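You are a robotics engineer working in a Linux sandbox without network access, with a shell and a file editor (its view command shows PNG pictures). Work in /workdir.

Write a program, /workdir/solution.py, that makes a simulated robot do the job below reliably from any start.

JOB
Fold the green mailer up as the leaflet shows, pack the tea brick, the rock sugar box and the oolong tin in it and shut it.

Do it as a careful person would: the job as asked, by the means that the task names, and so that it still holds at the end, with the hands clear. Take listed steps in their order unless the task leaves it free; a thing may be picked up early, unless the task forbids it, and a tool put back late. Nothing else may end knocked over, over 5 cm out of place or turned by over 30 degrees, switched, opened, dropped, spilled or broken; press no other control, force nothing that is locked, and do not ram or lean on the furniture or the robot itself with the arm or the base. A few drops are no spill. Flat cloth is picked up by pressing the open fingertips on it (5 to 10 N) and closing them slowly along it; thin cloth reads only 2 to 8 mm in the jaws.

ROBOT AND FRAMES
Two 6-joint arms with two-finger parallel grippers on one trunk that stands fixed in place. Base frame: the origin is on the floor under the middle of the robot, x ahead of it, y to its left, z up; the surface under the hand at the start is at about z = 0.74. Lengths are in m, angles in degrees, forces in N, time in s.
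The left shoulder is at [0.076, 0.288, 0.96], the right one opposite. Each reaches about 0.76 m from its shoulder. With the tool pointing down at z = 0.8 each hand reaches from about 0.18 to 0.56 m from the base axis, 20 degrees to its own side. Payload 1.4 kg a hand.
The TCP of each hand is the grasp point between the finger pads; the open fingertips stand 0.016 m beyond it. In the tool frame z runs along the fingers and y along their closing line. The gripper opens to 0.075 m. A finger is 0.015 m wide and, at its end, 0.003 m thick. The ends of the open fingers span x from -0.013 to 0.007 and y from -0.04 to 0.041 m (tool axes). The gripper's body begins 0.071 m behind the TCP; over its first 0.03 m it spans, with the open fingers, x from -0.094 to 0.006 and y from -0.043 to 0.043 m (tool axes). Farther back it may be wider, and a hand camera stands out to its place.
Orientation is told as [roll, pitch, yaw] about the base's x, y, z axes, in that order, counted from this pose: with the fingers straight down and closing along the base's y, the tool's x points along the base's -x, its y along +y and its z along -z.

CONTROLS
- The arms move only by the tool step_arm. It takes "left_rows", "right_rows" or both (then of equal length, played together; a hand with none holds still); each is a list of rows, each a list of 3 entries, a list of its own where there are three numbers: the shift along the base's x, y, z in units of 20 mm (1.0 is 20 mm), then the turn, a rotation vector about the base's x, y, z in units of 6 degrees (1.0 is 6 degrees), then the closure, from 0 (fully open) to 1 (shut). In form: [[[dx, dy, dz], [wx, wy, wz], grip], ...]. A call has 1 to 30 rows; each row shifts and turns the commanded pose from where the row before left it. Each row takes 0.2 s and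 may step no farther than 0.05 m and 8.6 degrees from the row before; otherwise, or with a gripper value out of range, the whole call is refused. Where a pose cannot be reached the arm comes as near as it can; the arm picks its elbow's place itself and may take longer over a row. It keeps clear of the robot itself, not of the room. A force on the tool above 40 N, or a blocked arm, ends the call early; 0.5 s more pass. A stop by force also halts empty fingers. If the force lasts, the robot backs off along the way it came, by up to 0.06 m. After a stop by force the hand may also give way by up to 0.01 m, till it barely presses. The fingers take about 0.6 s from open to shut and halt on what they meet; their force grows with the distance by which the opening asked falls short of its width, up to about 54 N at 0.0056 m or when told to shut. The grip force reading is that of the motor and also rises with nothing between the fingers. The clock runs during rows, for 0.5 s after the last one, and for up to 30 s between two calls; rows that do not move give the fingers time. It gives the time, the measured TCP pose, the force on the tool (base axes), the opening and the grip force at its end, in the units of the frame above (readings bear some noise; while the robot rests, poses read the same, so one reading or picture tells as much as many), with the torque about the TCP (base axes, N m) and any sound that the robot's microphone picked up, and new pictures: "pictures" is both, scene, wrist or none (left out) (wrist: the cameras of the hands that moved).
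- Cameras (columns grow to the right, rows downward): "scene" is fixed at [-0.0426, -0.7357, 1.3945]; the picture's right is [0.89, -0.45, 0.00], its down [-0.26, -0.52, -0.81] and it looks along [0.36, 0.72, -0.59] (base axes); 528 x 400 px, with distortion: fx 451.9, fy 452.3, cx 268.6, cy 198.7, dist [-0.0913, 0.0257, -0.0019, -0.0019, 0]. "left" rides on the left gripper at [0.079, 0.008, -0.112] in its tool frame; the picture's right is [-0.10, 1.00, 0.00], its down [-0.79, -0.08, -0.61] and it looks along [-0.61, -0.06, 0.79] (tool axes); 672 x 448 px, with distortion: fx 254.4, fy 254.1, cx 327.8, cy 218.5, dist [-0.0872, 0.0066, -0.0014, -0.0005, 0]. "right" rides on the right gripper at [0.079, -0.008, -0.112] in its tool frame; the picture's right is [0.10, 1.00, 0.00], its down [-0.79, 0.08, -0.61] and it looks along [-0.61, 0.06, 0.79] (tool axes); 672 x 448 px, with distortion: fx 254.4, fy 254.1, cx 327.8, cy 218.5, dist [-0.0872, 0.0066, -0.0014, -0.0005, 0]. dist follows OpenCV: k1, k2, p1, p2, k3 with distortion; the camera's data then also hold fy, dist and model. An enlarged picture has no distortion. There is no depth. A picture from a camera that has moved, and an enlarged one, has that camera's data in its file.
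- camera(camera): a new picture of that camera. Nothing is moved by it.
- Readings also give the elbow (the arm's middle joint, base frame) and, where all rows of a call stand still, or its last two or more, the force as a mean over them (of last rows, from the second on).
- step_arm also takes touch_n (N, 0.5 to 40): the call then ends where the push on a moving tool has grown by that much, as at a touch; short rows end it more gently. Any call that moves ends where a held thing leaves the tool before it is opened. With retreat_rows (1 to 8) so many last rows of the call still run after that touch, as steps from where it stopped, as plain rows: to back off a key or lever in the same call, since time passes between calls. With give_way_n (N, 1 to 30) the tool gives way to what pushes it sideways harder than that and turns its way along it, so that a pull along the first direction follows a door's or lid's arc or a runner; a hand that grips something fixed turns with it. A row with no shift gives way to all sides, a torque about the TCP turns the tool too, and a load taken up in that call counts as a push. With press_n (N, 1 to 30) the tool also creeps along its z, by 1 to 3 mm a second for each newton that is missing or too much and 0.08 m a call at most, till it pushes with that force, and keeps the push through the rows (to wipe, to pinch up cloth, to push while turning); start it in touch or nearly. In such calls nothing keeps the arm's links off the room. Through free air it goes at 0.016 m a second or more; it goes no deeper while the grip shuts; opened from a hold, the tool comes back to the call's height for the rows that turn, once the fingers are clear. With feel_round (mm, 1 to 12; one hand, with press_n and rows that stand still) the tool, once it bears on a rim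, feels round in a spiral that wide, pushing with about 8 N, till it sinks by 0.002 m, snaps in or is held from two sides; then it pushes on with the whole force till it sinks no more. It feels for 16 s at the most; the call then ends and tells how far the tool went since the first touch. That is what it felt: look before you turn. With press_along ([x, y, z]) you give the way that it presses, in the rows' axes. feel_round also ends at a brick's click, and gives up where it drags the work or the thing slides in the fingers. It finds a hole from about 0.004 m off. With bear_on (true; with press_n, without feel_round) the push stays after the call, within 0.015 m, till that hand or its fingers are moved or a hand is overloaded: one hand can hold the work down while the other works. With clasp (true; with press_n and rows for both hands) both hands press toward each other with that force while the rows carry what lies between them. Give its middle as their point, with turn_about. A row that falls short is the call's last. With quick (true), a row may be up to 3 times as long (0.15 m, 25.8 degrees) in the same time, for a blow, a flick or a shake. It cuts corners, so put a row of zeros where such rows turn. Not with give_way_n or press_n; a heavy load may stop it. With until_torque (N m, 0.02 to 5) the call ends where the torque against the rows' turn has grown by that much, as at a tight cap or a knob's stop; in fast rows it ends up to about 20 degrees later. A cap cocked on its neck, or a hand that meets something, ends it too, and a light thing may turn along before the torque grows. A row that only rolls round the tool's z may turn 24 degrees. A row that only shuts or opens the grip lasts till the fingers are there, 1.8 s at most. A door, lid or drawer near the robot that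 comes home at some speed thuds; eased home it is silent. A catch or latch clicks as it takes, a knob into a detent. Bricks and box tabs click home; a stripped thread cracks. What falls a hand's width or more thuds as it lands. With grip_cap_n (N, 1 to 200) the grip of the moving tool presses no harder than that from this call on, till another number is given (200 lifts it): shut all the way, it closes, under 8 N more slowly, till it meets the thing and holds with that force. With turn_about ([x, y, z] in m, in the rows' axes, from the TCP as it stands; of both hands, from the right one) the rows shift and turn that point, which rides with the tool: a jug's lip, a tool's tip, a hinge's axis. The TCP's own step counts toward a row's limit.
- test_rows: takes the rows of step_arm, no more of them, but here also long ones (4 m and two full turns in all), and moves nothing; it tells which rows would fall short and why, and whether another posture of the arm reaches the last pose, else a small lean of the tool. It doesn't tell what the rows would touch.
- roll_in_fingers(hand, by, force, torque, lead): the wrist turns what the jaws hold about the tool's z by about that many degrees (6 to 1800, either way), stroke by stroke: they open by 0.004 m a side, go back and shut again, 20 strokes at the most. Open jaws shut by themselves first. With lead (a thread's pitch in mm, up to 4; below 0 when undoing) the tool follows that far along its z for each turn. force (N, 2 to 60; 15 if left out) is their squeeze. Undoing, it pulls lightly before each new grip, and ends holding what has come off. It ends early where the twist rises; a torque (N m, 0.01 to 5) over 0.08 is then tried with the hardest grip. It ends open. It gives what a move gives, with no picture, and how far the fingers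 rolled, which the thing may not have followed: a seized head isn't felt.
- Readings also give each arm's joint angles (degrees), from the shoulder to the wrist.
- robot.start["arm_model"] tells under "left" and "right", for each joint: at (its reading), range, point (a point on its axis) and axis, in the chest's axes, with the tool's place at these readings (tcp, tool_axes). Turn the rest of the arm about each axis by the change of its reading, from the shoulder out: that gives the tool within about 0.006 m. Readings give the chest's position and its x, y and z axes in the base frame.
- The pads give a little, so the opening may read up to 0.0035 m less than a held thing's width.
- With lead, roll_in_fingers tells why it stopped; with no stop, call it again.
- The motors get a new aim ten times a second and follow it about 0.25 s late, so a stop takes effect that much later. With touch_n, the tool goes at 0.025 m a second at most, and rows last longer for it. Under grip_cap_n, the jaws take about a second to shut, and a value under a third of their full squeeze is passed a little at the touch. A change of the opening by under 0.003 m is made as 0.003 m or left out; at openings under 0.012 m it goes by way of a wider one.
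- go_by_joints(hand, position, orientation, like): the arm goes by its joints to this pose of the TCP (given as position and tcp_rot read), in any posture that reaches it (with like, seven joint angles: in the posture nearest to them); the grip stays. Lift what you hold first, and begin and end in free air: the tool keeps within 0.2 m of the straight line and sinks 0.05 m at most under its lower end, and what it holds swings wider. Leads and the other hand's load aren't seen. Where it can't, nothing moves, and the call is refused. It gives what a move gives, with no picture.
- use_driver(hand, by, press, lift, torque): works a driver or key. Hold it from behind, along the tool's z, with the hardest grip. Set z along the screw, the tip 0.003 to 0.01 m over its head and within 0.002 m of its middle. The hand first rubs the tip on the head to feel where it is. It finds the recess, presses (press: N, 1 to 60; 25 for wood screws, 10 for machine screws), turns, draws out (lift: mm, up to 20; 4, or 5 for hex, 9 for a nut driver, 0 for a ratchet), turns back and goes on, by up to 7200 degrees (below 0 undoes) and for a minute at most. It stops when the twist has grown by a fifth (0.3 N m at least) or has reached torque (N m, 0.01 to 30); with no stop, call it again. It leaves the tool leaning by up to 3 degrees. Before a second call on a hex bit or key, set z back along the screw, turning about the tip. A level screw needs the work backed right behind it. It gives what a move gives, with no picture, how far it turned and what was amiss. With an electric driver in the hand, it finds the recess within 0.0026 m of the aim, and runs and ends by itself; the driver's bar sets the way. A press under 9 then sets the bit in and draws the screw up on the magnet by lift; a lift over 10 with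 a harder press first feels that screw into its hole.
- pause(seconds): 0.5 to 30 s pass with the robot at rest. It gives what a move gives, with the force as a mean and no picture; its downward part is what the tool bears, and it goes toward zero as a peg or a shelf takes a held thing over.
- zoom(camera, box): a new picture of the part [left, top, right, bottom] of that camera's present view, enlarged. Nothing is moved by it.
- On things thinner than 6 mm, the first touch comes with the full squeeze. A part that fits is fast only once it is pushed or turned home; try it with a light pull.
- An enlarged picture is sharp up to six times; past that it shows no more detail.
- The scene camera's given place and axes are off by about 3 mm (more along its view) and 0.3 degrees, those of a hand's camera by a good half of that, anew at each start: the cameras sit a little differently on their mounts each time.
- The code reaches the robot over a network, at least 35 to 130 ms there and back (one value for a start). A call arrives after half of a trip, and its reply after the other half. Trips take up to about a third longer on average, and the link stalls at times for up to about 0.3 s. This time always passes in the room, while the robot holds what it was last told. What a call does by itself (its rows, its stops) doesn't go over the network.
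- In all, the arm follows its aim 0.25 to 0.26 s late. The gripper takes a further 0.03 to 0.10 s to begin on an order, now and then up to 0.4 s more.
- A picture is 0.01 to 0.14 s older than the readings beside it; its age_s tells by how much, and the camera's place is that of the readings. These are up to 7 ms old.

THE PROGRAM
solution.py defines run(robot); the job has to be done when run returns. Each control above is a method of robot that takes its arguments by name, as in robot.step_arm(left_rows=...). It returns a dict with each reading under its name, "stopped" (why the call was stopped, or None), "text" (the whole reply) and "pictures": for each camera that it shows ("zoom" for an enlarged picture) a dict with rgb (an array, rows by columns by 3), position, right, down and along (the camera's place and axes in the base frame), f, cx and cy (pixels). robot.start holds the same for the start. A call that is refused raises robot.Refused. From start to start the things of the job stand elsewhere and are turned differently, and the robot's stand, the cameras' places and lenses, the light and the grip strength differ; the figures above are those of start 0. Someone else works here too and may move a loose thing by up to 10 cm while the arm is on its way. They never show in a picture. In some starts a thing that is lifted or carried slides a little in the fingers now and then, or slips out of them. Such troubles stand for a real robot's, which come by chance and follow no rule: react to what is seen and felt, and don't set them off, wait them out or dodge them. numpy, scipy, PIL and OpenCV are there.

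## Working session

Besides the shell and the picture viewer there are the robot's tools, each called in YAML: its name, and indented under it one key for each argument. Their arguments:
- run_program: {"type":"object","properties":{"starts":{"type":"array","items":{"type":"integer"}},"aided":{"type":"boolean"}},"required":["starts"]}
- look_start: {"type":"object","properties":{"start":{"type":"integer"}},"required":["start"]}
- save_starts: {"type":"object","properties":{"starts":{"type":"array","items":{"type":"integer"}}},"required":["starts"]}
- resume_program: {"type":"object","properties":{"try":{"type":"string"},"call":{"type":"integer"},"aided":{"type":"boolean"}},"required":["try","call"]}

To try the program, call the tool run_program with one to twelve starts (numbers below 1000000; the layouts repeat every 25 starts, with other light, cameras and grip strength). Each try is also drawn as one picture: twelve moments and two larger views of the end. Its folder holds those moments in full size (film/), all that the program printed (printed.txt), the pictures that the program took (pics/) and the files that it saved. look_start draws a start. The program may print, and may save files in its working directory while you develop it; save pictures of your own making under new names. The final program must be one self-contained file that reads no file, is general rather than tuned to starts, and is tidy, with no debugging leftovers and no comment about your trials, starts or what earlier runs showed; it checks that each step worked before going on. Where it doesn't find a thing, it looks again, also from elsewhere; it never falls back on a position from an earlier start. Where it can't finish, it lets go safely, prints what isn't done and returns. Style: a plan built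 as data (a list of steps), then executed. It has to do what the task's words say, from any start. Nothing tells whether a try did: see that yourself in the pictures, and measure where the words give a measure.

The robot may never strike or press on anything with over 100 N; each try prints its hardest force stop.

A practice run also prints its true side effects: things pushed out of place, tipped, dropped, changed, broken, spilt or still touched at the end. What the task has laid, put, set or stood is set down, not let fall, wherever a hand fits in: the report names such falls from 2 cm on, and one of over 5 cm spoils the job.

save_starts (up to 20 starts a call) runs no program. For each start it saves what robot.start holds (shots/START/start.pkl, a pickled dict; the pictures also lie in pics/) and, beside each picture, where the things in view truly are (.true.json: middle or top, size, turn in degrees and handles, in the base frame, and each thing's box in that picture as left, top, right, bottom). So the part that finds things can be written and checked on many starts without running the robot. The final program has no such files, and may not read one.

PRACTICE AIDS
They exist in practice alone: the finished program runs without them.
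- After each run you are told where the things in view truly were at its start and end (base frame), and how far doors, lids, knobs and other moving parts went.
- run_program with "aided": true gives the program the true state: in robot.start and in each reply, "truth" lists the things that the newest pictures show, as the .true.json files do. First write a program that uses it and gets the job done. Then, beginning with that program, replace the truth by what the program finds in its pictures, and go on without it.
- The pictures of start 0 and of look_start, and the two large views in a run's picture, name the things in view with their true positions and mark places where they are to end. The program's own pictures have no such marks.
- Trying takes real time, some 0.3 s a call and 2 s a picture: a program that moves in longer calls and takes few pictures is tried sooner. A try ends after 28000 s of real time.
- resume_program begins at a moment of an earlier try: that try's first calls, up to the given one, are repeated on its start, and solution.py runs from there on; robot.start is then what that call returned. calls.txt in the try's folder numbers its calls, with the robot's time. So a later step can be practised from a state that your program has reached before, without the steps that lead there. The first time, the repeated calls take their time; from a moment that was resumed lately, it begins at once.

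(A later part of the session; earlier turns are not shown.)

```bash
cd /workdir && cat src/a_geom.py src/b_rig.py
```

```text
"""Fold the green mailer, pack the tea brick, the rock sugar box and the oolong tin, and shut it.

Lengths are in mm, angles in degrees, forces in N. A pose is a 4 x 4 matrix in the base frame.
"""
import copy
from collections import namedtuple
from itertools import product

import cv2
import numpy as np
from scipy import ndimage
from scipy.optimize import least_squares
from scipy.spatial import cKDTree

TABLE = 740.0
HANDS = ("left", "right")
SIDE = {"left": 1, "right": -1}


class Trouble(Exception):
    """A step did not come out as it should."""


# ---------------------------------------------------------------- geometry

DOWN = np.diag([-1.0, 1.0, -1.0])


def turn(vector):
    return cv2.Rodrigues(np.radians(np.asarray(vector, float)))[0]


def turn_of(R):
    skew = np.array([R[2, 1] - R[1, 2], R[0, 2] - R[2, 0], R[1, 0] - R[0, 1]]) / 2
    sine, cosine = np.linalg.norm(skew), (np.trace(R) - 1) / 2
    if cosine < -0.99:
        return np.degrees(cv2.Rodrigues(np.ascontiguousarray(R))[0].ravel())
    return np.degrees(skew * np.arctan2(sine, cosine) / max(sine, 1e-12))


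def rx(angle):
    return turn([angle, 0, 0])


def ry(angle):
    return turn([0, angle, 0])


def rz(angle):
    return turn([0, 0, angle])


def sin(angle):
    return np.sin(np.radians(angle))


def cos(angle):
    return np.cos(np.radians(angle))


def heading(vector):
    return np.degrees(np.arctan2(vector[1], vector[0]))


def wrap(angle, period=360):
    return (angle + period / 2) % period - period / 2


def pose(position=(0, 0, 0), R=np.eye(3)):
    T = np.eye(4)
    T[:3, :3], T[:3, 3] = R, position
    return T


def inverse(T):
    return pose(-T[:3, :3].T @ T[:3, 3], T[:3, :3].T)


def apply(T, points):
    return np.asarray(points, float) @ T[:3, :3].T + T[:3, 3]


def about(point, R):
    """The motion that turns by R round the point."""
    return pose(point - R @ point, R)


def blend(A, B, share):
    R = turn(share * turn_of(B[:3, :3] @ A[:3, :3].T)) @ A[:3, :3]
    return pose(A[:3, 3] + share * (B[:3, 3] - A[:3, 3]), R)


def gap(A, B):
    """Distance and angle between two poses."""
    return np.linalg.norm(A[:3, 3] - B[:3, 3]), np.linalg.norm(turn_of(A[:3, :3] @ B[:3, :3].T))


def span(start, end, step):
    return np.linspace(start, end, int(np.ceil(abs(end - start) / step)) + 1)


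# ---------------------------------------------------------------- arm kinematics

JOINT_LOW = np.array([-148, -88, 2, -88, 2, -118.0])
JOINT_HIGH = np.array([173, 118, 175, 88, 178, 118.0])
JOINT_SPRING = np.array([80, 80, 80, 10, 10, 10.0])      # N m per radian
JOINT_STICK = np.array([0.08, 0.33, 0.25, 0.2, 0.15, 0.12])  # lag that friction leaves
TIP = pose([-1, 0, 16])                                   # between the fingertips, from the TCP
FULL_OPEN = 75.0


def links(hand, q):
    """Frames of the six joints and of the TCP."""
    s = SIDE[hand]
    frames = [pose([60, 300 * s, 960], rz(-s * q[0]))]
    for step in (pose([20, 0, 0], ry(q[1])), pose([0, 0, 264], ry(q[2] - 90)),
                 pose([245, 0, 60], ry(q[3] - 90)), pose([0, 0, -74], rx(s * (q[4] - 90))),
                 pose(R=rz(s * q[5])), pose([-44, 0, -166.3], DOWN)):
        frames.append(frames[-1] @ step)
    return frames


def joints_for(hand, tcp):
    """Joint angles for a TCP pose, and the room they leave to the limits (below 0: out of reach)."""
    s = SIDE[hand]
    wrist = apply(tcp, [-44, 0, -166.3]) - [60, 300 * s, 960]
    swing = heading(wrist)
    M = rz(-swing) @ tcp[:3, :3] @ DOWN
    pitch = heading([M[2, 2], M[0, 2]])
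    out = np.hypot(wrist[0], wrist[1]) - 20 + 74 * sin(pitch)
    up = wrist[2] + 74 * cos(pitch)
    upper, fore, reach = 264, np.hypot(245, 60), np.hypot(out, up)
    bend = np.degrees(np.arccos(np.clip((reach ** 2 - upper ** 2 - fore ** 2) / (2 * upper * fore), -1, 1)))
    shoulder = heading([up, out]) - heading([upper + fore * cos(bend), fore * sin(bend)])
    elbow = bend + heading([245, 60])
    q = np.array([-s * swing, shoulder, elbow, pitch + 180 - shoulder - elbow,
                  90 - s * np.degrees(np.arcsin(np.clip(M[1, 2], -1, 1))), s * heading([M[1, 1], M[1, 0]])])
    return q, min((q - JOINT_LOW).min(), (JOINT_HIGH - q).min(), (upper + fore - reach) / 2)


def deflection(hand, q, point, force):
    """How far beyond q the joints must aim for the tool to push with this force at this point."""
    s, frames = SIDE[hand], links(hand, q)
    axes = np.array([F[:3, k] * sign for F, k, sign in zip(frames, (2, 1, 1, 1, 0, 2), (-s, 1, 1, 1, s, s))])
    arms = (point - np.array([F[:3, 3] for F in frames[:6]])) / 1000
    return np.degrees(np.cross(axes, arms) @ force / JOINT_SPRING)


# ---------------------------------------------------------------- the grippers' shape, from between the fingertips

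def slab(*sections):
    """Corners of a convex part, from its cross-sections (z, least x, most x, least y, most y)."""
    return np.array([(x, y, z) for z, x0, x1, y0, y1 in sections for x in (x0, x1) for y in (y0, y1)], float)


def filled(corners):
    points = [a + share * (b - a) for a in corners for b in corners for share in np.linspace(0, 0.5, 5)]
    _, first = np.unique(np.round(np.array(points) / 16), axis=0, return_index=True)
    return np.vstack([corners, np.array(points)[first]])


FINGER = [slab((0, -6, 6, 0, 2.5), (-26, -27, 6, 0, 7), (-53, -49, 7, 0, 15)),
          slab((-53, -49, 7, 0, 15), (-73, -95, 8, 0, 22), (-86, -95, 8, 0, 24))]
PALM = [slab((-86, -99, 9, -43, 43), (-109, -99, 9, -43, 43)), slab((-109, -72, -12, -30, 30), (-215, -72, -12, -30, 30)),
        slab((-120, -12, 105, -22, 22), (-155, -12, 105, -22, 22))]
FINGER_POINTS, PALM_POINTS = (np.vstack([filled(part) for part in parts]) for parts in (FINGER, PALM))
CAMERA_PLACE, CAMERA_TILT = np.array([80, 0, -128]), 17
CUBE = slab((-1, -1, 1, -1, 1), (1, -1, 1, -1, 1))


def jaws(finger, opening):
    return [(finger + [0, opening / 2, 0]) * [1, s, 1] for s in (1, -1)]


def tool(roll=0, pitch=0, yaw=0):
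    """The tool's axes, turned by yaw about the upright, then leant by pitch about y and by roll about x."""
    return rx(roll) @ ry(pitch) @ rz(yaw) @ DOWN


def looking_at(target, axes, distance):
    """The fingertip pose from which the hand's camera has the target in the free part of its picture."""
    sight = np.array([-sin(CAMERA_TILT), 0, cos(CAMERA_TILT)])
    return pose(target - axes @ (CAMERA_PLACE + distance * sight), axes)


# ---------------------------------------------------------------- the arms

OPEN, SHUT = 0.0, 1.0
# A fingertip pose, the force to exert, the closure, and where along the closing line the force acts.
Way = namedtuple("Way", "tip push grip touch", defaults=((0, 0, 0), None, 0))


def closure(opening):
    return float(np.clip(1 - opening / FULL_OPEN, OPEN, SHUT))


class Hand:
    """One arm. Its poses are the true ones of the point between the fingertips."""

    def __init__(self, name, reply):
        self.name, self.side = name, SIDE[name]
        self.offset, self.mount = np.zeros(6), np.eye(4)
        self.read(reply)
        self.eye = inverse(self.reading) @ camera_pose(reply["pictures"][name])
        self.restart(closure(self.opening))

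    def read(self, reply):
        roll, pitch, yaw = reply[self.name + "_tcp_rot"]
        self.reading = pose(1000 * np.array(reply[self.name + "_position"]), rz(yaw) @ ry(pitch) @ rx(roll) @ DOWN)
        self.q = joints_for(self.name, self.reading)[0]
        self.opening = 1000 * reply[self.name + "_gripper_width"]

    def restart(self, grip):
        """Go on from where the arm stands, as the robot does after a stop."""
        self.command, self.way = self.reading, Way(self.tip, np.zeros(3), grip)
        self.goal, self.lean, self.trim = self.q + self.offset, np.zeros(6), np.zeros(3)

    @property
    def aim(self):
        return self.way.tip

    @property
    def tip(self):
        return self.tip_at(self.q + self.offset)

    def tip_at(self, q):
        return links(self.name, q)[-1] @ TIP

    def joints(self, tip):
        return joints_for(self.name, tip @ inverse(TIP))[0]

    def room(self, tip):
        """How far the arm is from its limits, and its wrist from the robot's body, at this pose."""
        wrist = apply(tip, [-43, 0, -182])
        return min(joints_for(self.name, tip @ inverse(TIP))[1],
                   max(wrist[0] - 205, abs(wrist[1]) - 330) / 3)

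    def points(self, tip, opening=None):
        """Points all over the gripper."""
        opening = self.opening if opening is None else opening
        return apply(tip, np.vstack(jaws(FINGER_POINTS, opening) + [PALM_POINTS]))

    def parts(self):
        """Corners of the convex parts of the gripper, and of the arm behind it."""
        frames = links(self.name, self.q + self.offset)
        gripper = [jaw for part in FINGER for jaw in jaws(part, self.opening)] + PALM
        arm = [np.vstack([apply(F, CUBE * 42) for F in frames[k:k + 2]]) for k in (1, 2, 3)]
        return [apply(self.tip, part) for part in gripper] + arm

    def row(self, way):
        """The row for step_arm. It aims beyond the pose by what friction and the push take from the soft joints."""
        q = self.joints(pose(self.trim) @ way.tip)
        self.lean = np.clip(self.lean + (q - self.goal) / 0.1, -1, 1)
        self.goal, self.way = q, way
        bent = deflection(self.name, q, apply(way.tip, [0, way.touch, 0]), way.push)
        before = self.command
        self.command = links(self.name, q - self.offset + self.lean * JOINT_STICK + bent)[-1]
        return [((self.command - before)[:3, 3] / 20).tolist(),
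                (turn_of(self.command[:3, :3] @ before[:3, :3].T) / 6).tolist(), float(way.grip)]

    def complete(self, ways):
        """The ways with every push and grip filled in, after the present one."""
        out = [self.way]
        for way in ways if isinstance(ways, list) else [ways]:
            way = way if isinstance(way, Way) else Way(way)
            out.append(way._replace(push=np.array(way.push, float), grip=out[-1].grip if way.grip is None else way.grip))
        return out


class Rig:
    """Both arms and the cameras."""

    def __init__(self, robot):
        self.robot = robot
        self.left, self.right = self.hands = [Hand(name, robot.start) for name in HANDS]
        self.obstacles = np.zeros((0, 3))
        self.clicks = 0

    def other(self, hand):
        return self.right if hand is self.left else self.left

    def note(self, reply):
        for hand in self.hands:
            hand.read(reply)
        self.clicks += str(reply.get("heard")).count("click")

    def move(self, paths, pace=30, rest=0, may_stop=False, **options):
        """Take the hands through their ways in step, pace mm a row. Gives the reason if the robot stopped."""
        paths = {hand: hand.complete(ways) for hand, ways in paths.items()}
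        count = max(map(len, paths.values()))
        paths = {hand: ways + ways[-1:] * (count - len(ways)) for hand, ways in paths.items()}
        steps = []
        for k in range(1, count):
            legs = {hand: ways[k - 1:k + 1] for hand, ways in paths.items()}
            rows = max(max(np.divide(gap(a.tip, b.tip), (pace, 5.5))) + np.linalg.norm(b.push - a.push) / 5
                       for a, b in legs.values())
            for share in np.linspace(0, 1, max(1, int(np.ceil(rows - 0.15))) + 1)[1:]:
                steps.append({hand: Way(blend(a.tip, b.tip, share), a.push + share * (b.push - a.push), b.grip,
                                        b.touch or a.touch) for hand, (a, b) in legs.items()})
        steps += steps[-1:] * rest
        if min(hand.room(way.tip) for step in steps for hand, way in step.items()) < 0:
            raise Trouble("a pose is out of reach")
        for first in range(0, len(steps), 30):
            rows = {hand.name + "_rows": [hand.row(step[hand]) for step in steps[first:first + 30]] for hand in paths}
            stop = self.send(rows, options)
            if stop:
                for hand in paths:
                    hand.restart(hand.way.grip)
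                if may_stop:
                    return stop
                raise Trouble(f"the arm stopped: {stop}")
        return None

    def send(self, rows, options):
        try:
            reply = self.robot.step_arm(pictures="none", **rows, **options)
        except self.robot.Refused as refusal:
            return str(refusal)
        self.note(reply)
        return reply["stopped"] or next((str(value) for key, value in reply.items() if "reach" in key), None)

    def settle(self, *hands, within=0.9):
        """In free air: take up what the soft joints leave, till the fingertips are at their aim."""
        for _ in range(3):
            off = [hand for hand in hands if gap(hand.tip, hand.aim)[0] > within]
            if not off:
                return
            for hand in off:
                hand.trim = np.clip(hand.trim + 0.8 * (hand.aim - hand.tip)[:3, 3], -6, 6)
            self.move({hand: hand.aim for hand in off}, rest=1)

    def set_grip(self, hand, grip, cap=200):
        rows = int(np.ceil(abs(grip - hand.way.grip) * (3 if cap == 200 else 5)))
        return self.move({hand: hand.way._replace(grip=grip)}, rest=rows, may_stop=True, grip_cap_n=cap)

    def travel(self, hand, goal, grip=None, load=np.zeros((0, 3))):
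        """Go through free air: up, across and down, no higher than it takes to keep clear of everything."""
        if hand.room(goal) < 0:
            raise Trouble("a pose is out of reach")
        other = self.other(hand)
        things = cKDTree(np.vstack([self.obstacles, other.points(other.tip)]))
        opening = max(hand.opening, 0 if grip is None else FULL_OPEN * (1 - grip))

        def clearance(tip):
            points = np.vstack([hand.points(tip, opening), apply(tip, load)])
            apart = np.linalg.norm(apply(tip, [-43, 0, -140]) - apply(other.aim, [-43, 0, -140])) - 125
            return min(things.query(points, distance_upper_bound=60)[0].min(), points[:, 2].min() - TABLE, apart)

        def raised(tip, level):
            choices = [pose([*tip[:2, 3], level], ry(pitch) @ tip[:3, :3]) for pitch in (0, -15, -30, -45)]
            return tip if tip[2, 3] >= level else next((high for high in choices if hand.room(high) > 5), choices[0])

        needed = np.array([clearance(hand.aim) - 4, 28, clearance(goal) - 4]).clip(max=28)
        routes = []
        for level in TABLE + np.array([0, 50, 90, 140, 200, 260, 310]):
            a, b = raised(hand.aim, level), raised(goal, level)
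            qa, qb = hand.joints(a), hand.joints(b)
            across = [hand.tip_at(qa + s * (qb - qa)) for s in span(0, 1, 4 / (abs(qb - qa).max() + 4))]
            legs = [[blend(p, q, s) for s in span(0, 1, 25 / (gap(p, q)[0] + 25))] for p, q in ((hand.aim, a), (b, goal))]
            if min(hand.room(tip) for tip in across + legs[0] + legs[1]) < 0:
                continue
            shares = np.linspace(0, 1, len(across))
            wanted = np.minimum(28, np.minimum(needed[0] + 120 * shares, needed[2] + 120 * shares[::-1]))
            spare = min(min(clearance(tip) - need for tip, need in zip(across, wanted)),
                        *(clearance(tip) - need for leg, need in zip(legs, needed[::2]) for tip in leg))
            routes.append((min(spare, 0), -level, [a, a] + across[1:] + [b, goal]))
            if spare >= 0:
                break
        if not routes or max(routes)[0] < -14:
            raise Trouble(f"the {hand.name} hand has no free way")
        route = max(routes)[2]
        self.move({hand: [route[0]] + [Way(tip, grip=grip) for tip in route[1:]]}, pace=36, rest=1,
                  **({} if grip is None else {"grip_cap_n": 200}))

    def view(self, hand=None, doubt=(1.5, 0.3)):
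        """A picture from this hand's camera, or from the scene camera, with the arms in it masked."""
        camera = hand.name if hand else "scene"
        picture = self.robot.camera(camera=camera)["pictures"][camera]
        where = camera_pose(picture)
        if hand:
            hand.q = joints_for(hand.name, where @ inverse(hand.eye))[0]
            where = hand.tip @ inverse(TIP) @ hand.eye @ hand.mount
        view = View(picture, where, doubt if hand else (4, 0.3))
        for arm in self.hands:
            view.hide(arm.parts()[:5] if arm is hand else arm.parts())
        return view
```

```bash
cd /workdir && cat src/c_box.py src/d_look.py src/d_things.py
```

```text
# ---------------------------------------------------------------- the mailer
# Its frame: origin under the middle of the base, x to the right side wall, y to the lid.

CARD = 2.7
HALF_LENGTH, HALF_WIDTH, HEIGHT = 98.0, 58.8, 58.4
Panel = namedtuple("Panel", "name parent hinge axis outline")


def cut_panels():
    """The panels of the flat blank. In an outline, the edge that leaves a corner (x, y, 0) is a crease."""
    def both_halves(half):
        mirrored = [(-x, y) + tuple(before[2:]) for (x, y, *_), before in zip(half[::-1], half[-2::-1] + [(0, 0, 0)])]
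        return half + mirrored

    panels = [
        Panel("base", None, (0, 0), (0, 0), [(98, -59, 0), (98, 58.6, 0), (-98, 58.6, 0), (-98, -59, 0)]),
        Panel("front", "base", (0, -59), (-1, 0),
              both_halves([(0, -107), (7, -109.5), (10.5, -117.6), (95, -117.6, 0), (96, -59, 0)])),
        Panel("back", "base", (0, 58.6), (1, 0), [(96, 58.6, 0), (96, 116.6, 0), (-96, 116.6, 0), (-96, 58.6, 0)]),
        Panel("lid", "back", (0, 116.6), (1, 0), [(88, 116.6, 0), (88, 231.6, 0), (-88, 231.6, 0), (-88, 116.6, 0)]),
        Panel("flap", "lid", (0, 231.6), (1, 0),
              both_halves([(83.3, 231.6), (83.3, 262), (80, 273), (72, 281.5), (60.5, 284.3), (0, 284.3)])),
    ]
    right_side = [
        Panel("front ear", "front", (96, 0), (0, -1),
              [(96, -116), (125.5, -114), (150.6, -99.5), (150.6, -66), (147, -63), (96, -62.5, 0)]),
        Panel("back ear", "back", (96, 0), (0, -1),
              [(96, 62.5), (147, 63), (150.8, 66), (150.8, 99), (126.5, 113), (96, 115, 0)]),
        Panel("wall", "base", (98, 0), (0, -1), [(98, -60.5), (156.6, -60.5, 0), (156.6, 60.5), (98, 60.5, 0)]),
        Panel("top", "wall", (156.6, 0), (0, -1), [(156.6, -57), (163, -56.6, 0), (163, 56.6), (156.6, 57, 0)]),
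        Panel("inner", "top", (163, 0), (0, -1),
              [(163, -56.6), (220.7, -53.3), (220.7, -42), (224.3, -40), (224.3, -23), (220.7, -21), (220.7, 21),
               (224.3, 23), (224.3, 40), (220.7, 42), (220.7, 53.3), (163, 56.6, 0)]),
        Panel("wing", "lid", (88, 0), (0, -1),
              [(88, 118), (93.8, 120.3), (105.5, 126), (113, 131.7), (127, 149), (137.3, 168.3), (137.3, 208.3),
               (88, 225.7, 0)]),
    ]
    shared = {p.name for p in panels}
    for side, s in (("right", 1), ("left", -1)):
        for p in right_side:
            panels.append(Panel(f"{side} {p.name}", p.parent if p.parent in shared else f"{side} {p.parent}",
                                (s * p.hinge[0], 0), (0, -s), [(s * c[0],) + c[1:] for c in p.outline]))
    return panels


PANELS = cut_panels()
INDEX = {p.name: i for i, p in enumerate(PANELS)}
MAP_CORNER = np.array([-240, -130])


def chart_panels():
    """A 1 mm map of the blank (panel number + 1), points along all edges, and which crease moves which panel."""
    chart = np.zeros((430, 480), np.uint8)
    moves = np.zeros((len(PANELS), len(PANELS)))
    edges = []
    for i, p in enumerate(PANELS):
        corners = np.array([c[:2] for c in p.outline], float)
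        cv2.fillPoly(chart, [np.round((corners - MAP_CORNER) * 8).astype(np.int32)], i + 1, shift=3)
        if p.parent:
            moves[i] = moves[INDEX[p.parent]]
            moves[i, i] = 1
        winding = np.sign(cv2.contourArea(corners.astype(np.float32), True))
        for corner, a, b in zip(p.outline, corners, np.roll(corners, -1, 0)):
            length = np.linalg.norm(b - a)
            for d in np.arange(3, length - 2, 4) if length > 9 else ():
                along = (b - a) / length
                edges.append([i, len(corner) == 2, *(a + d * along), winding * along[1], -winding * along[0]])
    return chart, moves, np.array(edges)


CHART, MOVES, EDGES = chart_panels()
EDGE_PANEL, EDGE_IS_CUT = EDGES[:, 0].astype(int), EDGES[:, 1] > 0


def panel_at(points):
    """The number of the panel at these points of the flat blank, -1 beside it."""
    cell = np.round(np.clip(points[..., :2] - MAP_CORNER, 0, [479, 429])).astype(int)
    return CHART[cell[..., 1], cell[..., 0]].astype(int) - 1


class Mailer:
    """Where the mailer lies and how far each crease is folded."""

    def __init__(self, where):
        self.pose = where
        self.angles = np.zeros(len(PANELS))

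    def __getitem__(self, name):
        return self.angles[INDEX[name]]

    def __setitem__(self, name, angle):
        self.angles[INDEX[name]] = angle

    def folded(self, angles):
        """A copy with these creases at other angles."""
        other = copy.deepcopy(self)
        for name, angle in angles.items():
            other[name] = angle
        return other

    def frame(self, name):
        return self.frames()[INDEX[name]]

    @property
    def yaw(self):
        return heading(self.pose[:, 0])

    def level(self):
        """Its frame with the base flat on the table."""
        return pose([*self.pose[:2, 3], TABLE], rz(self.yaw))

    def frames(self):
        """For each panel, the motion from the flat blank to the base frame."""
        out = [self.pose]
        for p, angle in zip(PANELS[1:], self.angles[1:]):
            out.append(out[INDEX[p.parent]] @ about(np.array([*p.hinge, CARD / 2]), turn(angle * np.array([*p.axis, 0]))))
        return np.array(out)

    def cloud(self):
        """Points spread over all of the card."""
        grid = np.mgrid[-224:225:8, -116:285:8].reshape(2, -1).T
        flat = np.vstack([grid[panel_at(grid) >= 0], EDGES[:, 2:4]])
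        frames = self.frames()[np.r_[panel_at(flat[:-len(EDGES)]), EDGE_PANEL]]
        return np.einsum("nij,nj->ni", frames[:, :3, :2], flat) + frames[:, :3, 2] * CARD / 2 + frames[:, :3, 3]


# ---------------------------------------------------------------- pictures

def camera_pose(picture):
    U, _, V = np.linalg.svd(np.array([picture["right"], picture["down"], picture["along"]]).T)
    return pose(np.array(picture["position"]) * 1000, U @ V)


class View:
    """A picture with the place of its camera."""

    def __init__(self, picture, where, doubt):
        self.picture, self.pose, self.doubt = picture, where, doubt
        self.rgb = cv2.GaussianBlur(picture["rgb"].astype(np.float32), (0, 0), 0.7)
        red, green, blue = np.moveaxis(self.rgb, 2, 0)
        self.green = (green - 0.7 * red - 0.3 * blue) / (self.rgb.mean(2) + 12)
        self.blind = np.zeros(red.shape, np.float32)

    def pixels(self, points):
        c, local = self.picture, apply(inverse(self.pose), points)
        depth = np.maximum(local[..., 2], 1.0)
        x, y = local[..., 0] / depth, local[..., 1] / depth
        if c.get("dist") is not None:
            k1, k2, p1, p2, _ = c["dist"]
            r = np.minimum(x * x + y * y, 3.5)
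            k = 1 + k1 * r + k2 * r * r
            x, y = x * k + 2 * p1 * x * y + p2 * (r + 2 * x * x), y * k + p1 * (r + 2 * y * y) + 2 * p2 * x * y
        return np.stack([c["f"] * x + c["cx"], c.get("fy", c["f"]) * y + c["cy"]], -1)

    def undistorted(self, pixels):
        """Where these pixels would lie, from the picture's centre, without the lens's distortion."""
        c = self.picture
        lens = np.array([[c["f"], 0, c["cx"]], [0, c.get("fy", c["f"]), c["cy"]], [0, 0, 1]])
        return c["f"] * cv2.undistortPoints(pixels[:, None].astype(float), lens, np.array(c.get("dist") or [0.0] * 5))[:, 0]

    def hide(self, parts):
        """Mask what these convex parts cover."""
        for corners in parts:
            points = (corners[:, None] + np.linspace(0, 0.5, 3)[:, None, None, None] * (corners - corners[:, None])).reshape(-1, 3)
            points = points[apply(inverse(self.pose), points)[:, 2] > 25]
            if len(points):
                outline = cv2.convexHull(np.round(self.pixels(points)).clip(-3000, 3000).astype(np.int32))
                cv2.fillConvexPoly(self.blind, outline, 1)
                cv2.polylines(self.blind, [outline], True, 1, 7)

    def read(self, layer, pixels):
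        """The layer's values at a 2-D array of pixels; NaN where the camera can't see."""
        grid = pixels.astype(np.float32)
        values = cv2.remap(layer, grid, None, cv2.INTER_LINEAR)
        values[cv2.remap(self.blind, grid, None, cv2.INTER_LINEAR, borderValue=1) > 0] = np.nan
        return values


def nearest_card(frames, eye, points):
    """How far along each sight line (1 is at the point) the first card lies; inf where there is none."""
    R, origin = frames[:, :3, :3], frames[:, :3, 3]
    start = np.einsum("pji,pj->pi", R, eye - origin)[:, None]
    ray = (points - eye) @ R
    share = (CARD / 2 - start[..., 2]) / np.where(abs(ray[..., 2]) < 1e-6, 1e-6, ray[..., 2])
    hit = (panel_at(start + share[..., None] * ray) == np.arange(len(frames))[:, None]) & (share > 0)
    return np.where(hit, share, np.inf).min(0)


def green_borders(mailer, view):
    """Where green should end in the view: at the outline, and at cut edges that show their brown inside."""
    frames, eye = mailer.frames(), view.pose[:3, 3]
    R, origin = frames[EDGE_PANEL, :3, :3], frames[EDGE_PANEL, :3, 3]
    middle = np.einsum("nij,nj->ni", R[..., :2], EDGES[:, 2:4]) + R[..., 2] * CARD / 2 + origin
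    outward = np.einsum("nij,nj->ni", R[..., :2], EDGES[:, 4:6])
    sight = eye - middle
    distance = np.linalg.norm(sight, axis=1)
    face = R[..., 2] * np.sign((sight * R[..., 2]).sum(1))[:, None]
    points = middle + face * CARD / 2
    across = np.cross(np.cross(face, outward), sight)
    across *= (np.sign((across * outward).sum(1)) / (np.linalg.norm(across, axis=1) + 1e-9))[:, None]
    pixel = distance / view.picture["f"]
    brown = EDGE_IS_CUT & (-(across * face).sum(1) * CARD > 1.2 * pixel)
    beyond = nearest_card(frames, eye, points + across * (CARD + 2 * pixel)[:, None])
    within = nearest_card(frames, eye, points - outward * 1.5)
    wide = (across * outward).sum(1) > 0.12
    shown = wide & (within > 1 - 2 / distance) & (np.isinf(beyond) | brown & (beyond > 1 + 1.5 / distance))
    shown &= apply(inverse(view.pose), points)[:, 2] > 40
    points, across = points[shown], across[shown]
    at = view.pixels(points)
    along = view.pixels(points + np.cross(face, outward)[shown]) - at
    normal = along[:, ::-1] * [1, -1] / (np.linalg.norm(along, axis=1)[:, None] + 1e-9)
    normal *= np.sign(((view.pixels(points + across) - at) * normal).sum(1))[:, None]
    return points, EDGE_PANEL[shown], at, normal


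def border_offsets(view, at, normal, reach):
    """For each expected border: how many pixels further out green really ends, and whether that is found or seen."""
    steps = np.arange(-reach - 3, reach + 3.1, 0.5)
    profile = view.read(view.green, at[:, None] + steps[:, None] * normal[:, None])
    drop = np.nan_to_num(-ndimage.gaussian_filter1d(profile, 1.6, axis=1, order=1))
    weighed = np.minimum(drop, 0.04 + 0.2 * drop) * (1 - 0.5 * (steps / (reach + 3)) ** 2)
    k, i = 6 + weighed[:, 6:-6].argmax(1), np.arange(len(at))
    before, peak, after = drop[i, k - 1], drop[i, k], drop[i, k + 1]
    offset = steps[k] + np.clip(0.25 * (before - after) / np.minimum(before - 2 * peak + after, -1e-6), -0.5, 0.5)
    found = (peak > 0.015) & (profile[i, k - 4] > GREEN) & (abs(steps[k]) < reach)
    return offset, found, ~np.isnan(profile[:, len(steps) // 2])


GREEN = 0.17
Fit = namedtuple("Fit", "mailer views spread support misfit")


def fit_mailer(guess, views, pose_doubt, angle_doubt, reaches):
    """Move the model, and the cameras within their doubt, till its borders lie on those in the pictures."""
    mailer, views, count = copy.deepcopy(guess), [copy.copy(v) for v in views], len(PANELS)
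    doubt = np.concatenate([pose_doubt, angle_doubt] + [np.repeat(v.doubt, 3) for v in views]) + 1e-4
    moved = np.zeros(len(doubt))
    for reach in reaches:
        frames = mailer.frames()
        axes = np.array([F[:3, :2] @ p.axis for F, p in zip(frames, PANELS)])
        pivots = np.array([apply(F, [*p.hinge, CARD / 2]) for F, p in zip(frames, PANELS)])
        rows, errors, seen = [np.zeros((0, len(doubt)))], [np.zeros(0)], 0
        for k, view in enumerate(views):
            points, panel, at, normal = green_borders(mailer, view)
            if not len(points):
                continue
            offset, found, visible = border_offsets(view, at, normal, reach)
            seen += visible.sum()
            points, panel, at, normal = points[found], panel[found], at[found], normal[found]
            slope = np.stack([((view.pixels(points + d) - at) * normal).sum(1) for d in np.eye(3)], 1)
            J = np.zeros((len(points), len(doubt)))
            J[:, :3], J[:, 3:6] = slope, np.radians(np.cross(points - mailer.pose[:3, 3], slope))
            J[:, 6:6 + count] = np.radians(np.einsum("npi,ni->np", np.cross(axes, points[:, None] - pivots), slope)) * MOVES[panel]
            first = 6 + count + 6 * k
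            J[:, first:first + 6] = -np.hstack([slope, np.radians(np.cross(points - view.pose[:3, 3], slope))])
            rows.append(J)
            errors.append(offset[found])
        J, error, step = np.vstack(rows), np.concatenate(errors), np.zeros(len(doubt))
        for scale in np.geomspace(reach / 2, max(reach / 8, 0.6), 6):
            weight = 1 / (1 + ((error - J @ step) / scale) ** 2) / (2 * scale) ** 2
            normal_matrix = J.T @ (J * weight[:, None]) + np.diag(doubt ** -2)
            step = np.linalg.solve(normal_matrix, J.T @ (weight * error) - moved / doubt ** 2)
        moved += step
        mailer.pose = pose(mailer.pose[:3, 3] + step[:3], turn(step[3:6]) @ mailer.pose[:3, :3])
        mailer.angles += step[6:6 + count]
        for view, d in zip(views, step[6 + count:].reshape(-1, 6)):
            view.pose = pose(view.pose[:3, 3] + d[:3], turn(d[3:]) @ view.pose[:3, :3])
    left = abs(error - J @ step)
    return Fit(mailer, views, np.linalg.inv(normal_matrix), (left < 1.2).sum(), 1 - (left < 1.2).sum() / max(seen, 1))


# ---------------------------------------------------------------- finding the mailer, and the arms' own errors

WIDE, NEAR, FINE = (40, 25, 14, 8, 4, 3), (16, 10, 6, 4, 3), (7, 4, 3)
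ON_TABLE = np.array([1, 1, 0, 0, 0, 0.5])
STIFF = np.zeros(len(PANELS))
Sighting = namedtuple("Sighting", "hand q camera seen weight")


def search_mailer(mailer, views, reach, turn_reach, angle_doubt=STIFF):
    """Try the places on the table where much of the model falls on green, and give the best fit."""
    own = inverse(mailer.level())
    shape = apply(own, mailer.cloud())[::17]
    places = np.array([(x, y, 0) for x in span(-reach, reach, 18) for y in span(-reach, reach, 18)]) + mailer.level()[:3, 3]
    yaws = mailer.yaw + span(-turn_reach, turn_reach, 9)
    scores = np.zeros((len(yaws), len(places)))
    for view in views:
        bright = view.rgb.mean(2) > 0.45 * np.percentile(view.rgb.mean(2), 80)
        layer = cv2.GaussianBlur(np.where(view.green > GREEN, 1, -1.0 * bright).astype(np.float32), (0, 0), 2)
        for k, yaw in enumerate(yaws):
            scores[k] += np.nansum(view.read(layer, view.pixels(places[:, None] + shape @ rz(yaw).T)), 1)
    fits = []
    for k in np.argsort(-scores.max(1))[:10]:
        guess = copy.deepcopy(mailer)
        guess.pose = pose(places[scores[k].argmax()], rz(yaws[k])) @ own @ mailer.pose
        fits.append(fit_mailer(guess, views, 15 * ON_TABLE, angle_doubt, WIDE))
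        if fits[-1].misfit < 0.15:
            break
    return max(fits, key=merit)


def merit(fit):
    return fit.support * (1 - fit.misfit)


def track_mailer(mailer, views, unsure, shift):
    """Fit from the expected state, trying each unsure crease over its range; search if it has been moved."""
    angle_doubt = np.full(len(PANELS), 1.5)
    mailer = copy.deepcopy(mailer)
    for name, (least, most) in unsure.items():
        mailer[name], angle_doubt[INDEX[name]] = np.clip(mailer[name], least, most), 15
    pose_doubt = shift * ON_TABLE + [0, 0, 0.2, 0.2, 0.2, 0]
    best = fit_mailer(mailer, views, pose_doubt, angle_doubt, WIDE if shift > 8 else NEAR)
    if best.misfit > 0.45:
        best = max(best, search_mailer(mailer, views, 126, 27, angle_doubt), key=merit)
    for name, (least, most) in unsure.items():
        for angle in span(least, most, 14):
            if abs(angle - best.mailer[name]) > 6:
                guess = copy.deepcopy(best.mailer)
                guess[name] = angle
                fit = fit_mailer(guess, views, pose_doubt, angle_doubt, NEAR)
                best = fit if merit(fit) > merit(best) + 2 else best
    return best


def sight_blank(rig, hand, blank, doubt):
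    """Where the flat blank says that this hand's camera is, or None."""
    view = rig.view(hand, doubt)
    fit = fit_mailer(blank, [view], np.zeros(6), STIFF, WIDE)
    if fit.support < 70 or fit.misfit > 0.4:
        return None
    spread = 4 * fit.spread[-6:, -6:] + np.diag([0.3] * 3 + [0.06] * 3) ** 2
    return Sighting(hand.name, hand.q, hand.eye, inverse(blank.pose) @ fit.views[0].pose,
                    np.linalg.cholesky(np.linalg.inv(spread)).T @ np.kron(np.eye(2), blank.pose[:3, :3]))


def solve_arms(rounds):
    """Joint offsets and camera mounts of both arms, and the blank's place in each round (its pose, the sightings)."""
    def unpack(x):
        arms = {name: (p[:6], pose(p[6:9], turn(p[9:]))) for name, p in zip(HANDS, x[:24].reshape(2, 12))}
        return arms, [blank @ pose([a, b, 0], rz(c)) for (blank, _), (a, b, c) in zip(rounds, x[24:].reshape(-1, 3))]

    def errors(x):
        arms, blanks = unpack(x)
        out = []
        for blank, (_, sightings) in zip(blanks, rounds):
            for s in sightings:
                offset, mount = arms[s.hand]
                camera = inverse(blank) @ links(s.hand, s.q + offset)[-1] @ s.camera @ mount
                out.append(s.weight @ np.r_[(camera - s.seen)[:3, 3], turn_of(camera[:3, :3] @ s.seen[:3, :3].T)])
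        return np.concatenate(out + [x / doubt])

    doubt = np.r_[np.tile(np.repeat([3, 1.2, 0.15], [6, 3, 3]), 2), np.full(3 * len(rounds), 30)]
    rough = least_squares(errors, np.zeros(len(doubt)), x_scale=doubt, max_nfev=4)
    best = least_squares(errors, rough.x, x_scale=doubt, loss="soft_l1", f_scale=2.5, max_nfev=8)
    return *unpack(best.x), np.sqrt(np.mean(best.fun[:-len(doubt)][-6 * len(rounds[-1][1]):] ** 2))


# ---------------------------------------------------------------- finding the things to pack

# size; the ranges of red over blue and of red over green that it shows; the height where that colour begins;
# the turn after which it looks the same; where along the box it is to lie
Item = namedtuple("Item", "name size warm red shown symmetry slot")
BRICK = Item("tea brick", (70, 45, 18), (0.16, 0.5), (0.02, 0.3), 0, 180, 4)
SUGAR = Item("rock sugar box", (66, 42, 20), (0.5, 3), (0.02, 0.42), 0, 180, 54)
TIN = Item("oolong tin", (53, 53, 21), (0.3, 3), (0.42, 3), 11, 20, -50)
ITEMS = (BRICK, SUGAR, TIN)
Spot = namedtuple("Spot", "place support")


def body(item, bottom=0):
    """Points round the item's top and bottom, from the middle of its foot."""
    length, width, height = item.size
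    turns = np.arange(0, 360, 15)
    rim = np.stack([cos(turns), sin(turns)], 1)
    if item.symmetry == 180:
        rim /= abs(rim).max(1)[:, None]
    return np.array([(x * length / 2, y * width / 2, z) for x, y in rim for z in (bottom, height)])


def coloured(item, view):
    """The parts of the picture that have the item's colour, with the bare table taken for white."""
    grid = np.mgrid[340:640:12, -480:480:12, TABLE:TABLE + 1].reshape(3, -1, 1).transpose(2, 1, 0)
    table = view.read(view.rgb, view.pixels(grid))[0]
    table = table[~np.isnan(table[:, 0])]
    if len(table) < 20:
        return np.zeros(view.blind.shape, np.uint8)
    white = np.median(table[table.min(1) >= np.percentile(table.min(1), 70)], axis=0)
    rgb = view.rgb * white.mean() / (white + 1e-3)
    warm, red = ((rgb[..., 0] - rgb[..., k]) / (rgb.mean(2) + 12) for k in (2, 1))
    mask = (item.warm[0] < warm) & (warm < item.warm[1]) & (item.red[0] < red) & (red < item.red[1])
    size = int(np.clip(3 * view.picture["f"] / (view.pose[2, 3] - TABLE), 1, 4)) * 2 + 1
    mask = cv2.morphologyEx(mask.astype(np.uint8), cv2.MORPH_CLOSE, np.ones((3, 3), np.uint8))
    return cv2.morphologyEx(mask, cv2.MORPH_OPEN, cv2.getStructuringElement(cv2.MORPH_ELLIPSE, (size, size)))


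def spot_item(item, view, mailer):
    """Fit the outline of the item, lying flat, to the patches of its colour. Gives the best Spot, or None."""
    spots, corners, eye = [], body(item, item.shown), view.pose[:3, 3]

    def lying(x):
        floor = TABLE + CARD * is_within(mailer, [x[0], x[1], TABLE])
        return pose([x[0], x[1], floor], rz(x[2]))

    def outline(x):
        local = apply(inverse(view.pose) @ lying(x), corners)
        return cv2.convexHull((view.picture["f"] * local[:, :2] / local[:, 2:].clip(1)).astype(np.float32))[:, 0]

    def beyond(x, points):
        hull = outline(x).astype(float)
        sides = np.roll(hull, -1, 0) - hull
        normals = sides[:, ::-1] * [1, -1] / (np.linalg.norm(sides, axis=1)[:, None] + 1e-9)
        return (points @ normals.T - (hull * normals).sum(1))[:, np.linalg.norm(sides, axis=1) > 0.5].max(1) + 0.5

    for contour in cv2.findContours(coloured(item, view), cv2.RETR_EXTERNAL, cv2.CHAIN_APPROX_NONE)[0]:
        points = view.undistorted(contour[:, 0])
        ray = view.pose[:3, :3] @ [*points.mean(0), view.picture["f"]]
        x, y, _ = eye + ray * (TABLE + 0.7 * item.size[2] - eye[2]) / min(ray[2], -1)
        if len(points) < 24 or not (150 < x < 760 and abs(y) < 700):
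            continue
        share = cv2.contourArea(points.astype(np.float32)) / cv2.contourArea(outline([x, y, 0]))
        points = points[view.read(view.blind, contour.transpose(1, 0, 2))[0] == 0][::2]
        if not 0.35 < share < 1.7 or len(points) < 10:
            continue
        fit = min((least_squares(beyond, [x, y, yaw], args=(points,), loss="cauchy", diff_step=1e-4, max_nfev=15)
                   for yaw in np.arange(100, 100 + item.symmetry, 45)), key=lambda fit: fit.cost)
        hull, matched = outline(fit.x), points[abs(fit.fun) < 1.2 + 0.006 * len(points)]
        if 2 * len(matched) > 0.5 * cv2.arcLength(hull, True) and len(matched) > 0.6 * len(points):
            spots.append(Spot(lying(fit.x), len(matched)))
    return max(spots, key=lambda spot: spot.support, default=None)


def is_within(mailer, points, margin=0):
    """Whether all these points are over the mailer's base, this far from its creases."""
    return bool((abs(apply(inverse(mailer.level()), points)[..., :2]) < np.array([HALF_LENGTH, HALF_WIDTH]) - margin).all())
```

```bash
cd /workdir && cat src/e_job.py src/f_lay.py src/g_walls.py
```

```text
# ---------------------------------------------------------------- what is known of the work

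class Job:
    def __init__(self, robot):
        self.rig = Rig(robot)
        self.mailer = Mailer(pose([440, 0, TABLE]))
        self.rounds = []
        self.places = {}

    def believe(self, mailer):
        self.mailer = mailer
        self.rig.obstacles = mailer.cloud()

    def look(self, hands=None, unsure=None, shift=4):
        """Bring the model up to date. unsure gives the range of each crease that has been worked on."""
        views = [self.rig.view(hand) for hand in hands or self.rig.hands] + [self.rig.view()]
        fit = track_mailer(self.mailer, views, unsure or {}, shift)
        if fit.support < 40 or fit.misfit > 0.5:
            raise Trouble("the mailer isn't seen as expected")
        self.believe(fit.mailer)
        return fit

    def stand_back(self, *hands, grip=None):
        """Take these hands up to their own sides, from where they overlook the work."""
        for hand in hands or self.rig.hands:
            post = looking_at(np.array([400, 70 * hand.side, TABLE]), tool(-40 * hand.side), 420)
            self.rig.travel(hand, post, grip)


def find_blank(job, attempt):
    rig = job.rig
    for hand in rig.hands[::-1]:
        target = np.array([430 + 50 * attempt, 60 * hand.side, TABLE])
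        rig.travel(hand, looking_at(target, tool(-20 * hand.side, -12), 440), OPEN)
    doubt = (3, 0.5) if job.rounds else (20, 5)
    views = [rig.view()] + [rig.view(hand, doubt) for hand in rig.hands]
    fit = search_mailer(Mailer(pose([440, 0, TABLE])), views, 240, 180)
    if fit.support < 200 or fit.misfit > 0.5:
        raise Trouble("the flat mailer isn't to be seen")
    job.believe(fit.mailer)


def gauge_arms(job, attempt, postures):
    """Look at the flat blank in many postures: its known outline shows how far the joints' readings are off."""
    rig, sightings = job.rig, []
    if attempt:
        find_blank(job, 0)
    middle = apply(job.mailer.pose, [0, 60, 0])
    for hand in rig.hands:
        job.stand_back(rig.other(hand))
        for roll, pitch, yaw, distance, ahead in postures:
            axes = tool(-roll * hand.side, pitch, yaw * hand.side)
            choices = [looking_at(middle + [ahead - back, aside * hand.side, 0], axes, distance)
                       for back in (0, 50, 100, 150) for aside in (0, 60, 120)]
            for tip in choices:
                if hand.room(tip) > 6 and hand.points(tip)[:, 0].max() < 620:
                    rig.travel(hand, tip)
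                    sightings.append(sight_blank(rig, hand, job.mailer, (4, 1) if job.rounds else (20, 5)))
                    break
    sightings = [s for s in sightings if s]
    if min(sum(s.hand == name for s in sightings) for name in HANDS) < 0.6 * len(postures):
        raise Trouble("the blank was lost from sight")
    rounds = job.rounds + [(job.mailer.pose, sightings)]
    arms, blanks, misfit = solve_arms(rounds)
    if misfit > 4:
        raise Trouble("the blank moved while it was looked at")
    job.rounds = rounds
    for hand in rig.hands:
        goal = hand.goal - hand.offset
        hand.offset, hand.mount = arms[hand.name]
        hand.goal = goal + hand.offset
        hand.way = hand.way._replace(tip=pose(-hand.trim) @ hand.tip_at(hand.goal))
    job.believe(Mailer(blanks[-1]))


# ---------------------------------------------------------------- laying the blank out

WORK_SPOT = np.array([405, 0, TABLE])
BLANK_MIDDLE = np.array([0, 46, 0])


def fingertip(point, hand, height=0):
    """The shut fingertips upright over this point of the table, leaning away from the other hand."""
    choices = [pose([*point[:2], TABLE + height], tool(-roll * hand.side, pitch))
               for roll in (14, 24) for pitch in (-10, -20, -30)]
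    return next((tip for tip in choices if hand.room(tip) > 10), choices[-1])


def drag(job, touches, goal):
    """Press the fingertips on these points of the flat blank and take it to the goal pose."""
    rig, start = job.rig, job.mailer.level()
    places = [blend(start @ pose(BLANK_MIDDLE), goal @ pose(BLANK_MIDDLE), s) @ pose(-BLANK_MIDDLE) for s in np.linspace(0, 1, 7)]
    paths = {}
    for hand, point in touches.items():
        spots = apply(inverse(start), point)
        spots = np.array([apply(place, spots) for place in places])
        axes = min((fingertip(spot, hand)[:3, :3] for spot in spots), key=lambda R: abs(R[2, 2]))
        pulls = np.gradient(spots, axis=0)
        pulls *= 3 / (np.linalg.norm(pulls, axis=1)[:, None] + 1)
        paths[hand] = [Way(pose(spot + [0, 0, 1], axes), pull + [0, 0, -9]) for spot, pull in zip(spots, pulls)]
        rig.travel(hand, pose([0, 0, 22]) @ paths[hand][0].tip, SHUT)
    rig.move({hand: [ways[0].tip, Way(ways[0].tip, (0, 0, -9))] for hand, ways in paths.items()}, pace=10, rest=1)
    rig.move(paths, pace=14, rest=1)
    rig.move({hand: [Way(hand.aim, (0, 0, -4)), hand.aim, pose([0, 0, 40]) @ hand.aim] for hand in paths})
    job.mailer.pose = goal


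def lay_blank(job, attempt):
    """Bring the blank to the work spot, with its front and back walls to the two hands."""
    rig = job.rig
    for _ in range(7):
        job.stand_back()
        job.look(shift=20)
        now = job.mailer.level()
        middle, twist = apply(now, BLANK_MIDDLE), -wrap(job.mailer.yaw, 180)
        if abs(twist) < 3 and np.linalg.norm((now[:3, 3] - WORK_SPOT) / [8, 20, 1]) < 1:
            return
        target = WORK_SPOT + (rz(job.mailer.yaw + twist) @ BLANK_MIDDLE if abs(twist) < 55 else 0)
        shift = target - middle
        if np.linalg.norm(shift) > 75:
            point = middle + 45 * shift / np.linalg.norm(shift)
            drag(job, {rig.left if (middle + target)[1] > 0 else rig.right: point}, pose(shift) @ now)
        else:
            twist = np.clip(twist, -55, 55)
            touches = {hand: middle + rz(-twist / 2) @ [0, 85 * hand.side, 0] for hand in rig.hands}
            drag(job, touches, pose(shift) @ about(middle, rz(twist)) @ now)
    raise Trouble("the blank doesn't come to lie straight")


# ---------------------------------------------------------------- front and back wall

class Crease:
    """Axes at a crease of the base that runs away from the robot: x along it, y across it to the base's middle, z up.

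    hand is the one outside the crease, helper the other. They are mirrored as needed, so a roll above 0
    always leans the gripper to the outside.
    """

    def __init__(self, job, panel):
        level = job.mailer.level()
        self.origin = apply(level, [*PANELS[INDEX[panel]].hinge, 0])
        inward = (level[:3, 3] - self.origin) / np.linalg.norm(level[:3, 3] - self.origin)
        self.mirror = np.sign(inward[1])
        self.axes = np.array([np.cross(inward, [0, 0, self.mirror]), inward, [0, 0, 1]]).T
        self.hand = job.rig.right if self.mirror > 0 else job.rig.left
        self.helper = job.rig.other(self.hand)

    def way(self, point, roll, pitch=-12, yaw=0, push=(0, 0, 0), grip=None, finger=0):
        """With finger, the point is that of a fingertip this far inward from the middle of the jaws."""
        R = self.axes @ tool(roll, pitch, yaw) @ np.diag([1, self.mirror, 1])
        touch = finger * self.mirror
        return Way(pose(self.origin + self.axes @ point - touch * R[:, 1], R), self.axes @ push, grip, touch)

    def local(self, point):
        return (point - self.origin) @ self.axes

    def angle_at(self, hand):
        """How far a panel is folded that leans on this hand's fingertips."""
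        _, y, z = self.local(hand.tip[:3, 3])
        return heading([-y, z - CARD / 2]) + np.degrees(FINGERTIP / np.hypot(y, z))


FINGERTIP = 3.5
ALONG = -40


def on_panel(angle, radius, x=ALONG):
    """Where fingertips touch the outer face of a panel that is folded by this angle."""
    return np.array([x, -radius * cos(angle) - FINGERTIP * sin(angle), CARD / 2 + radius * sin(angle) - FINGERTIP * cos(angle)])


def inward(angle):
    return np.array([0, sin(angle), cos(angle)])


def crease_moment(angle, rest):
    """About what a long crease resists with, in N mm."""
    return np.clip(6.5 * (angle - rest), 0, 170 + angle)


def hold_down(rig, hand, way, force):
    """Press the shut fingertips on the card."""
    rig.travel(hand, pose([0, 0, 20]) @ way.tip, SHUT)
    rig.move({hand: [way.tip, Way(way.tip, (0, 0, -force))]}, pace=10, rest=1)


def let_up(rig, hand, height=40):
    rig.move({hand: [hand.aim, hand.aim @ pose([0, 0, -height])]})


def pinch_front(job, attempt):
    """Pinch the flat front wall between its edge and the base, and tip the gripper over to start the crease."""
    rig = job.rig
    for tip_over in (28, 42, 42, 42):
        crease = Crease(job, "front")
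        hand = crease.hand
        job.stand_back(crease.helper)

        def jaw(z, roll, press=0):
            return crease.way([ALONG, 11.5, z], roll, push=[0, 0, -press], finger=FULL_OPEN / 2)

        upright = 4 if job.mailer["front"] < 5 else 0
        rig.travel(hand, jaw(22, upright).tip, OPEN)
        rig.settle(hand)
        rig.move({hand: [jaw(1, upright), jaw(1, upright, 22)]}, pace=8, rest=1)
        rig.set_grip(hand, SHUT, cap=15)
        stop = rig.move({hand: [jaw(1, -roll, 22) for roll in span(0, tip_over, 4)]}, rest=1, may_stop=True)
        if not stop:
            rig.move({hand: [jaw(1, -15, 22), jaw(1, -15, 3)]}, may_stop=True)
        rig.set_grip(hand, OPEN)
        rig.move({hand: pose([0, 0, 50]) @ hand.aim})
        rig.travel(hand, crease.way([ALONG, -120, 60], 50).tip, SHUT)
        job.look(unsure={"front": (0, 35)}, shift=6)
        if job.mailer["front"] > 17:
            return
    raise Trouble("the front wall doesn't come up")


def tilt_base(job, attempt):
    """Hold the back wall down and raise the whole base by the front wall: that starts the back crease."""
    rig, front, back = job.rig, Crease(job, "front"), Crease(job, "back")
    hand, depth = front.hand, 2 * HALF_WIDTH
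    hold_down(rig, back.hand, back.way([ALONG + 20, -16, 1], 38), 14)
    lean = job.mailer["front"] + 5
    rig.travel(hand, front.way([ALONG, -85, 20], 55).tip, SHUT)
    rig.move({hand: front.way([ALONG, -68, 4], 55)}, pace=10)
    rig.settle(hand)
    touch = on_panel(lean, 36) - [0, depth, 0]

    def raised(angle, force):
        return front.way(rx(-angle) @ touch + [0, depth, 0], np.interp(angle, [30, 100], [55, 35]), push=force * inward(angle + 8))

    rig.move({hand: [front.way([ALONG, touch[1] + depth, 4], 55), raised(0, 0)]}, pace=8)
    rig.move({hand: [raised(angle, min(angle / 7, 2)) for angle in span(0, 100, 6)]}, pace=20, rest=1)
    rig.move({hand: [raised(angle, 0) for angle in span(100, 35, 8)] + [front.way([ALONG, -70, 90], 55)]}, pace=25)

    def lowered(angle):
        return back.way(rx(angle) @ [ALONG + 20, 52, 3], np.interp(angle, [0, 70], [22, 38]))

    rig.move({back.hand: [back.hand.aim, back.way([ALONG + 20, -8, 30], 38)]})
    rig.move({back.hand: [lowered(angle) for angle in span(75, 0, 8)]}, pace=10, rest=2)
    rig.move({back.hand: back.way([ALONG + 20, 70, 90], 22)})
    job.mailer["back"] = 50
    job.believe(job.mailer)
    job.stand_back()
    job.look(unsure={"front": (10, 45), "back": (25, 70)}, shift=15)


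# where the helper holds the base (from the crease; its roll, pitch and force), and how far out the hand comes in from
WALL_WORK = {"back": (90, -44, -12, 15, 165), "front": (64, 0, 0, 18, 60)}


def press_over(job, wall, peak):
    """Push the wall over to about this angle and let it spring back. Gives the angle that it reached."""
    rig, crease, rest, radius = job.rig, Crease(job, wall), job.mailer[wall], 43
    hand, helper = crease.hand, crease.helper
    inside, roll, pitch, weight, outside = WALL_WORK[wall]
    holder = crease.way([ALONG + 20, inside, 1], roll, pitch)

    def pushed(angles, extra=0, share=1):
        forces = [share * (crease_moment(angle, rest) / radius + extra) * inward(angle) for angle in angles]
        return {hand: [crease.way(on_panel(angle, radius), np.interp(angle, [75, 150], [55, 40]),
                                  np.interp(angle, [75, 150], [-18, -28]), push=force)
                       for angle, force in zip(angles, forces)],
                helper: [Way(holder.tip, crease.axes @ [0, -0.6 * force[1], -weight]) for force in forces]}

    start = pushed([rest - 13])[hand][0]
    job.stand_back(hand)
    hold_down(rig, helper, holder, weight)
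    rig.travel(hand, pose(crease.axes @ [0, -outside, 12]) @ start.tip, SHUT)
    rig.move({hand: [pose(crease.axes @ [0, -30, 0]) @ start.tip, start]}, pace=18)
    rig.move(pushed(span(rest - 13, peak, 7)), rest=2)
    extra = 0
    for _ in range(3):
        short = peak - crease.angle_at(hand)
        tell('at %.0f extra %.1f' % (peak - short, extra))
        if short < 3:
            break
        extra += min(0.25 * short, 3)
        rig.move(pushed([peak], extra), rest=2)
    reached = crease.angle_at(hand)
    snap(f'over{SPY.n}', 180, (0, 0, 60))
    rig.move(pushed(span(peak, 62, 9), share=0.4))
    rig.move({hand: pose(crease.axes @ [0, -90, 15]) @ hand.aim, helper: holder})
    rig.move({helper: pose([0, 0, 70]) @ holder.tip})
    job.mailer[wall] = max(rest, 0.6 * reached - 10)
    job.believe(job.mailer)
    return reached


def stand_wall(job, attempt, wall, peak, least):
    """Over-fold the wall so far that it springs back to nearly upright."""
    for _ in range(3):
        if job.mailer[wall] > least:
            return
        reached = press_over(job, wall, peak)
        job.stand_back()
        job.look(unsure={wall: (60, 100), f"left {wall} ear": (-50, 0), f"right {wall} ear": (-50, 0)}, shift=8)
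        peak = min(reached + (least + 6 - job.mailer[wall]) / 0.6, 170)
    raise Trouble(f"the {wall} wall doesn't stay up")
```

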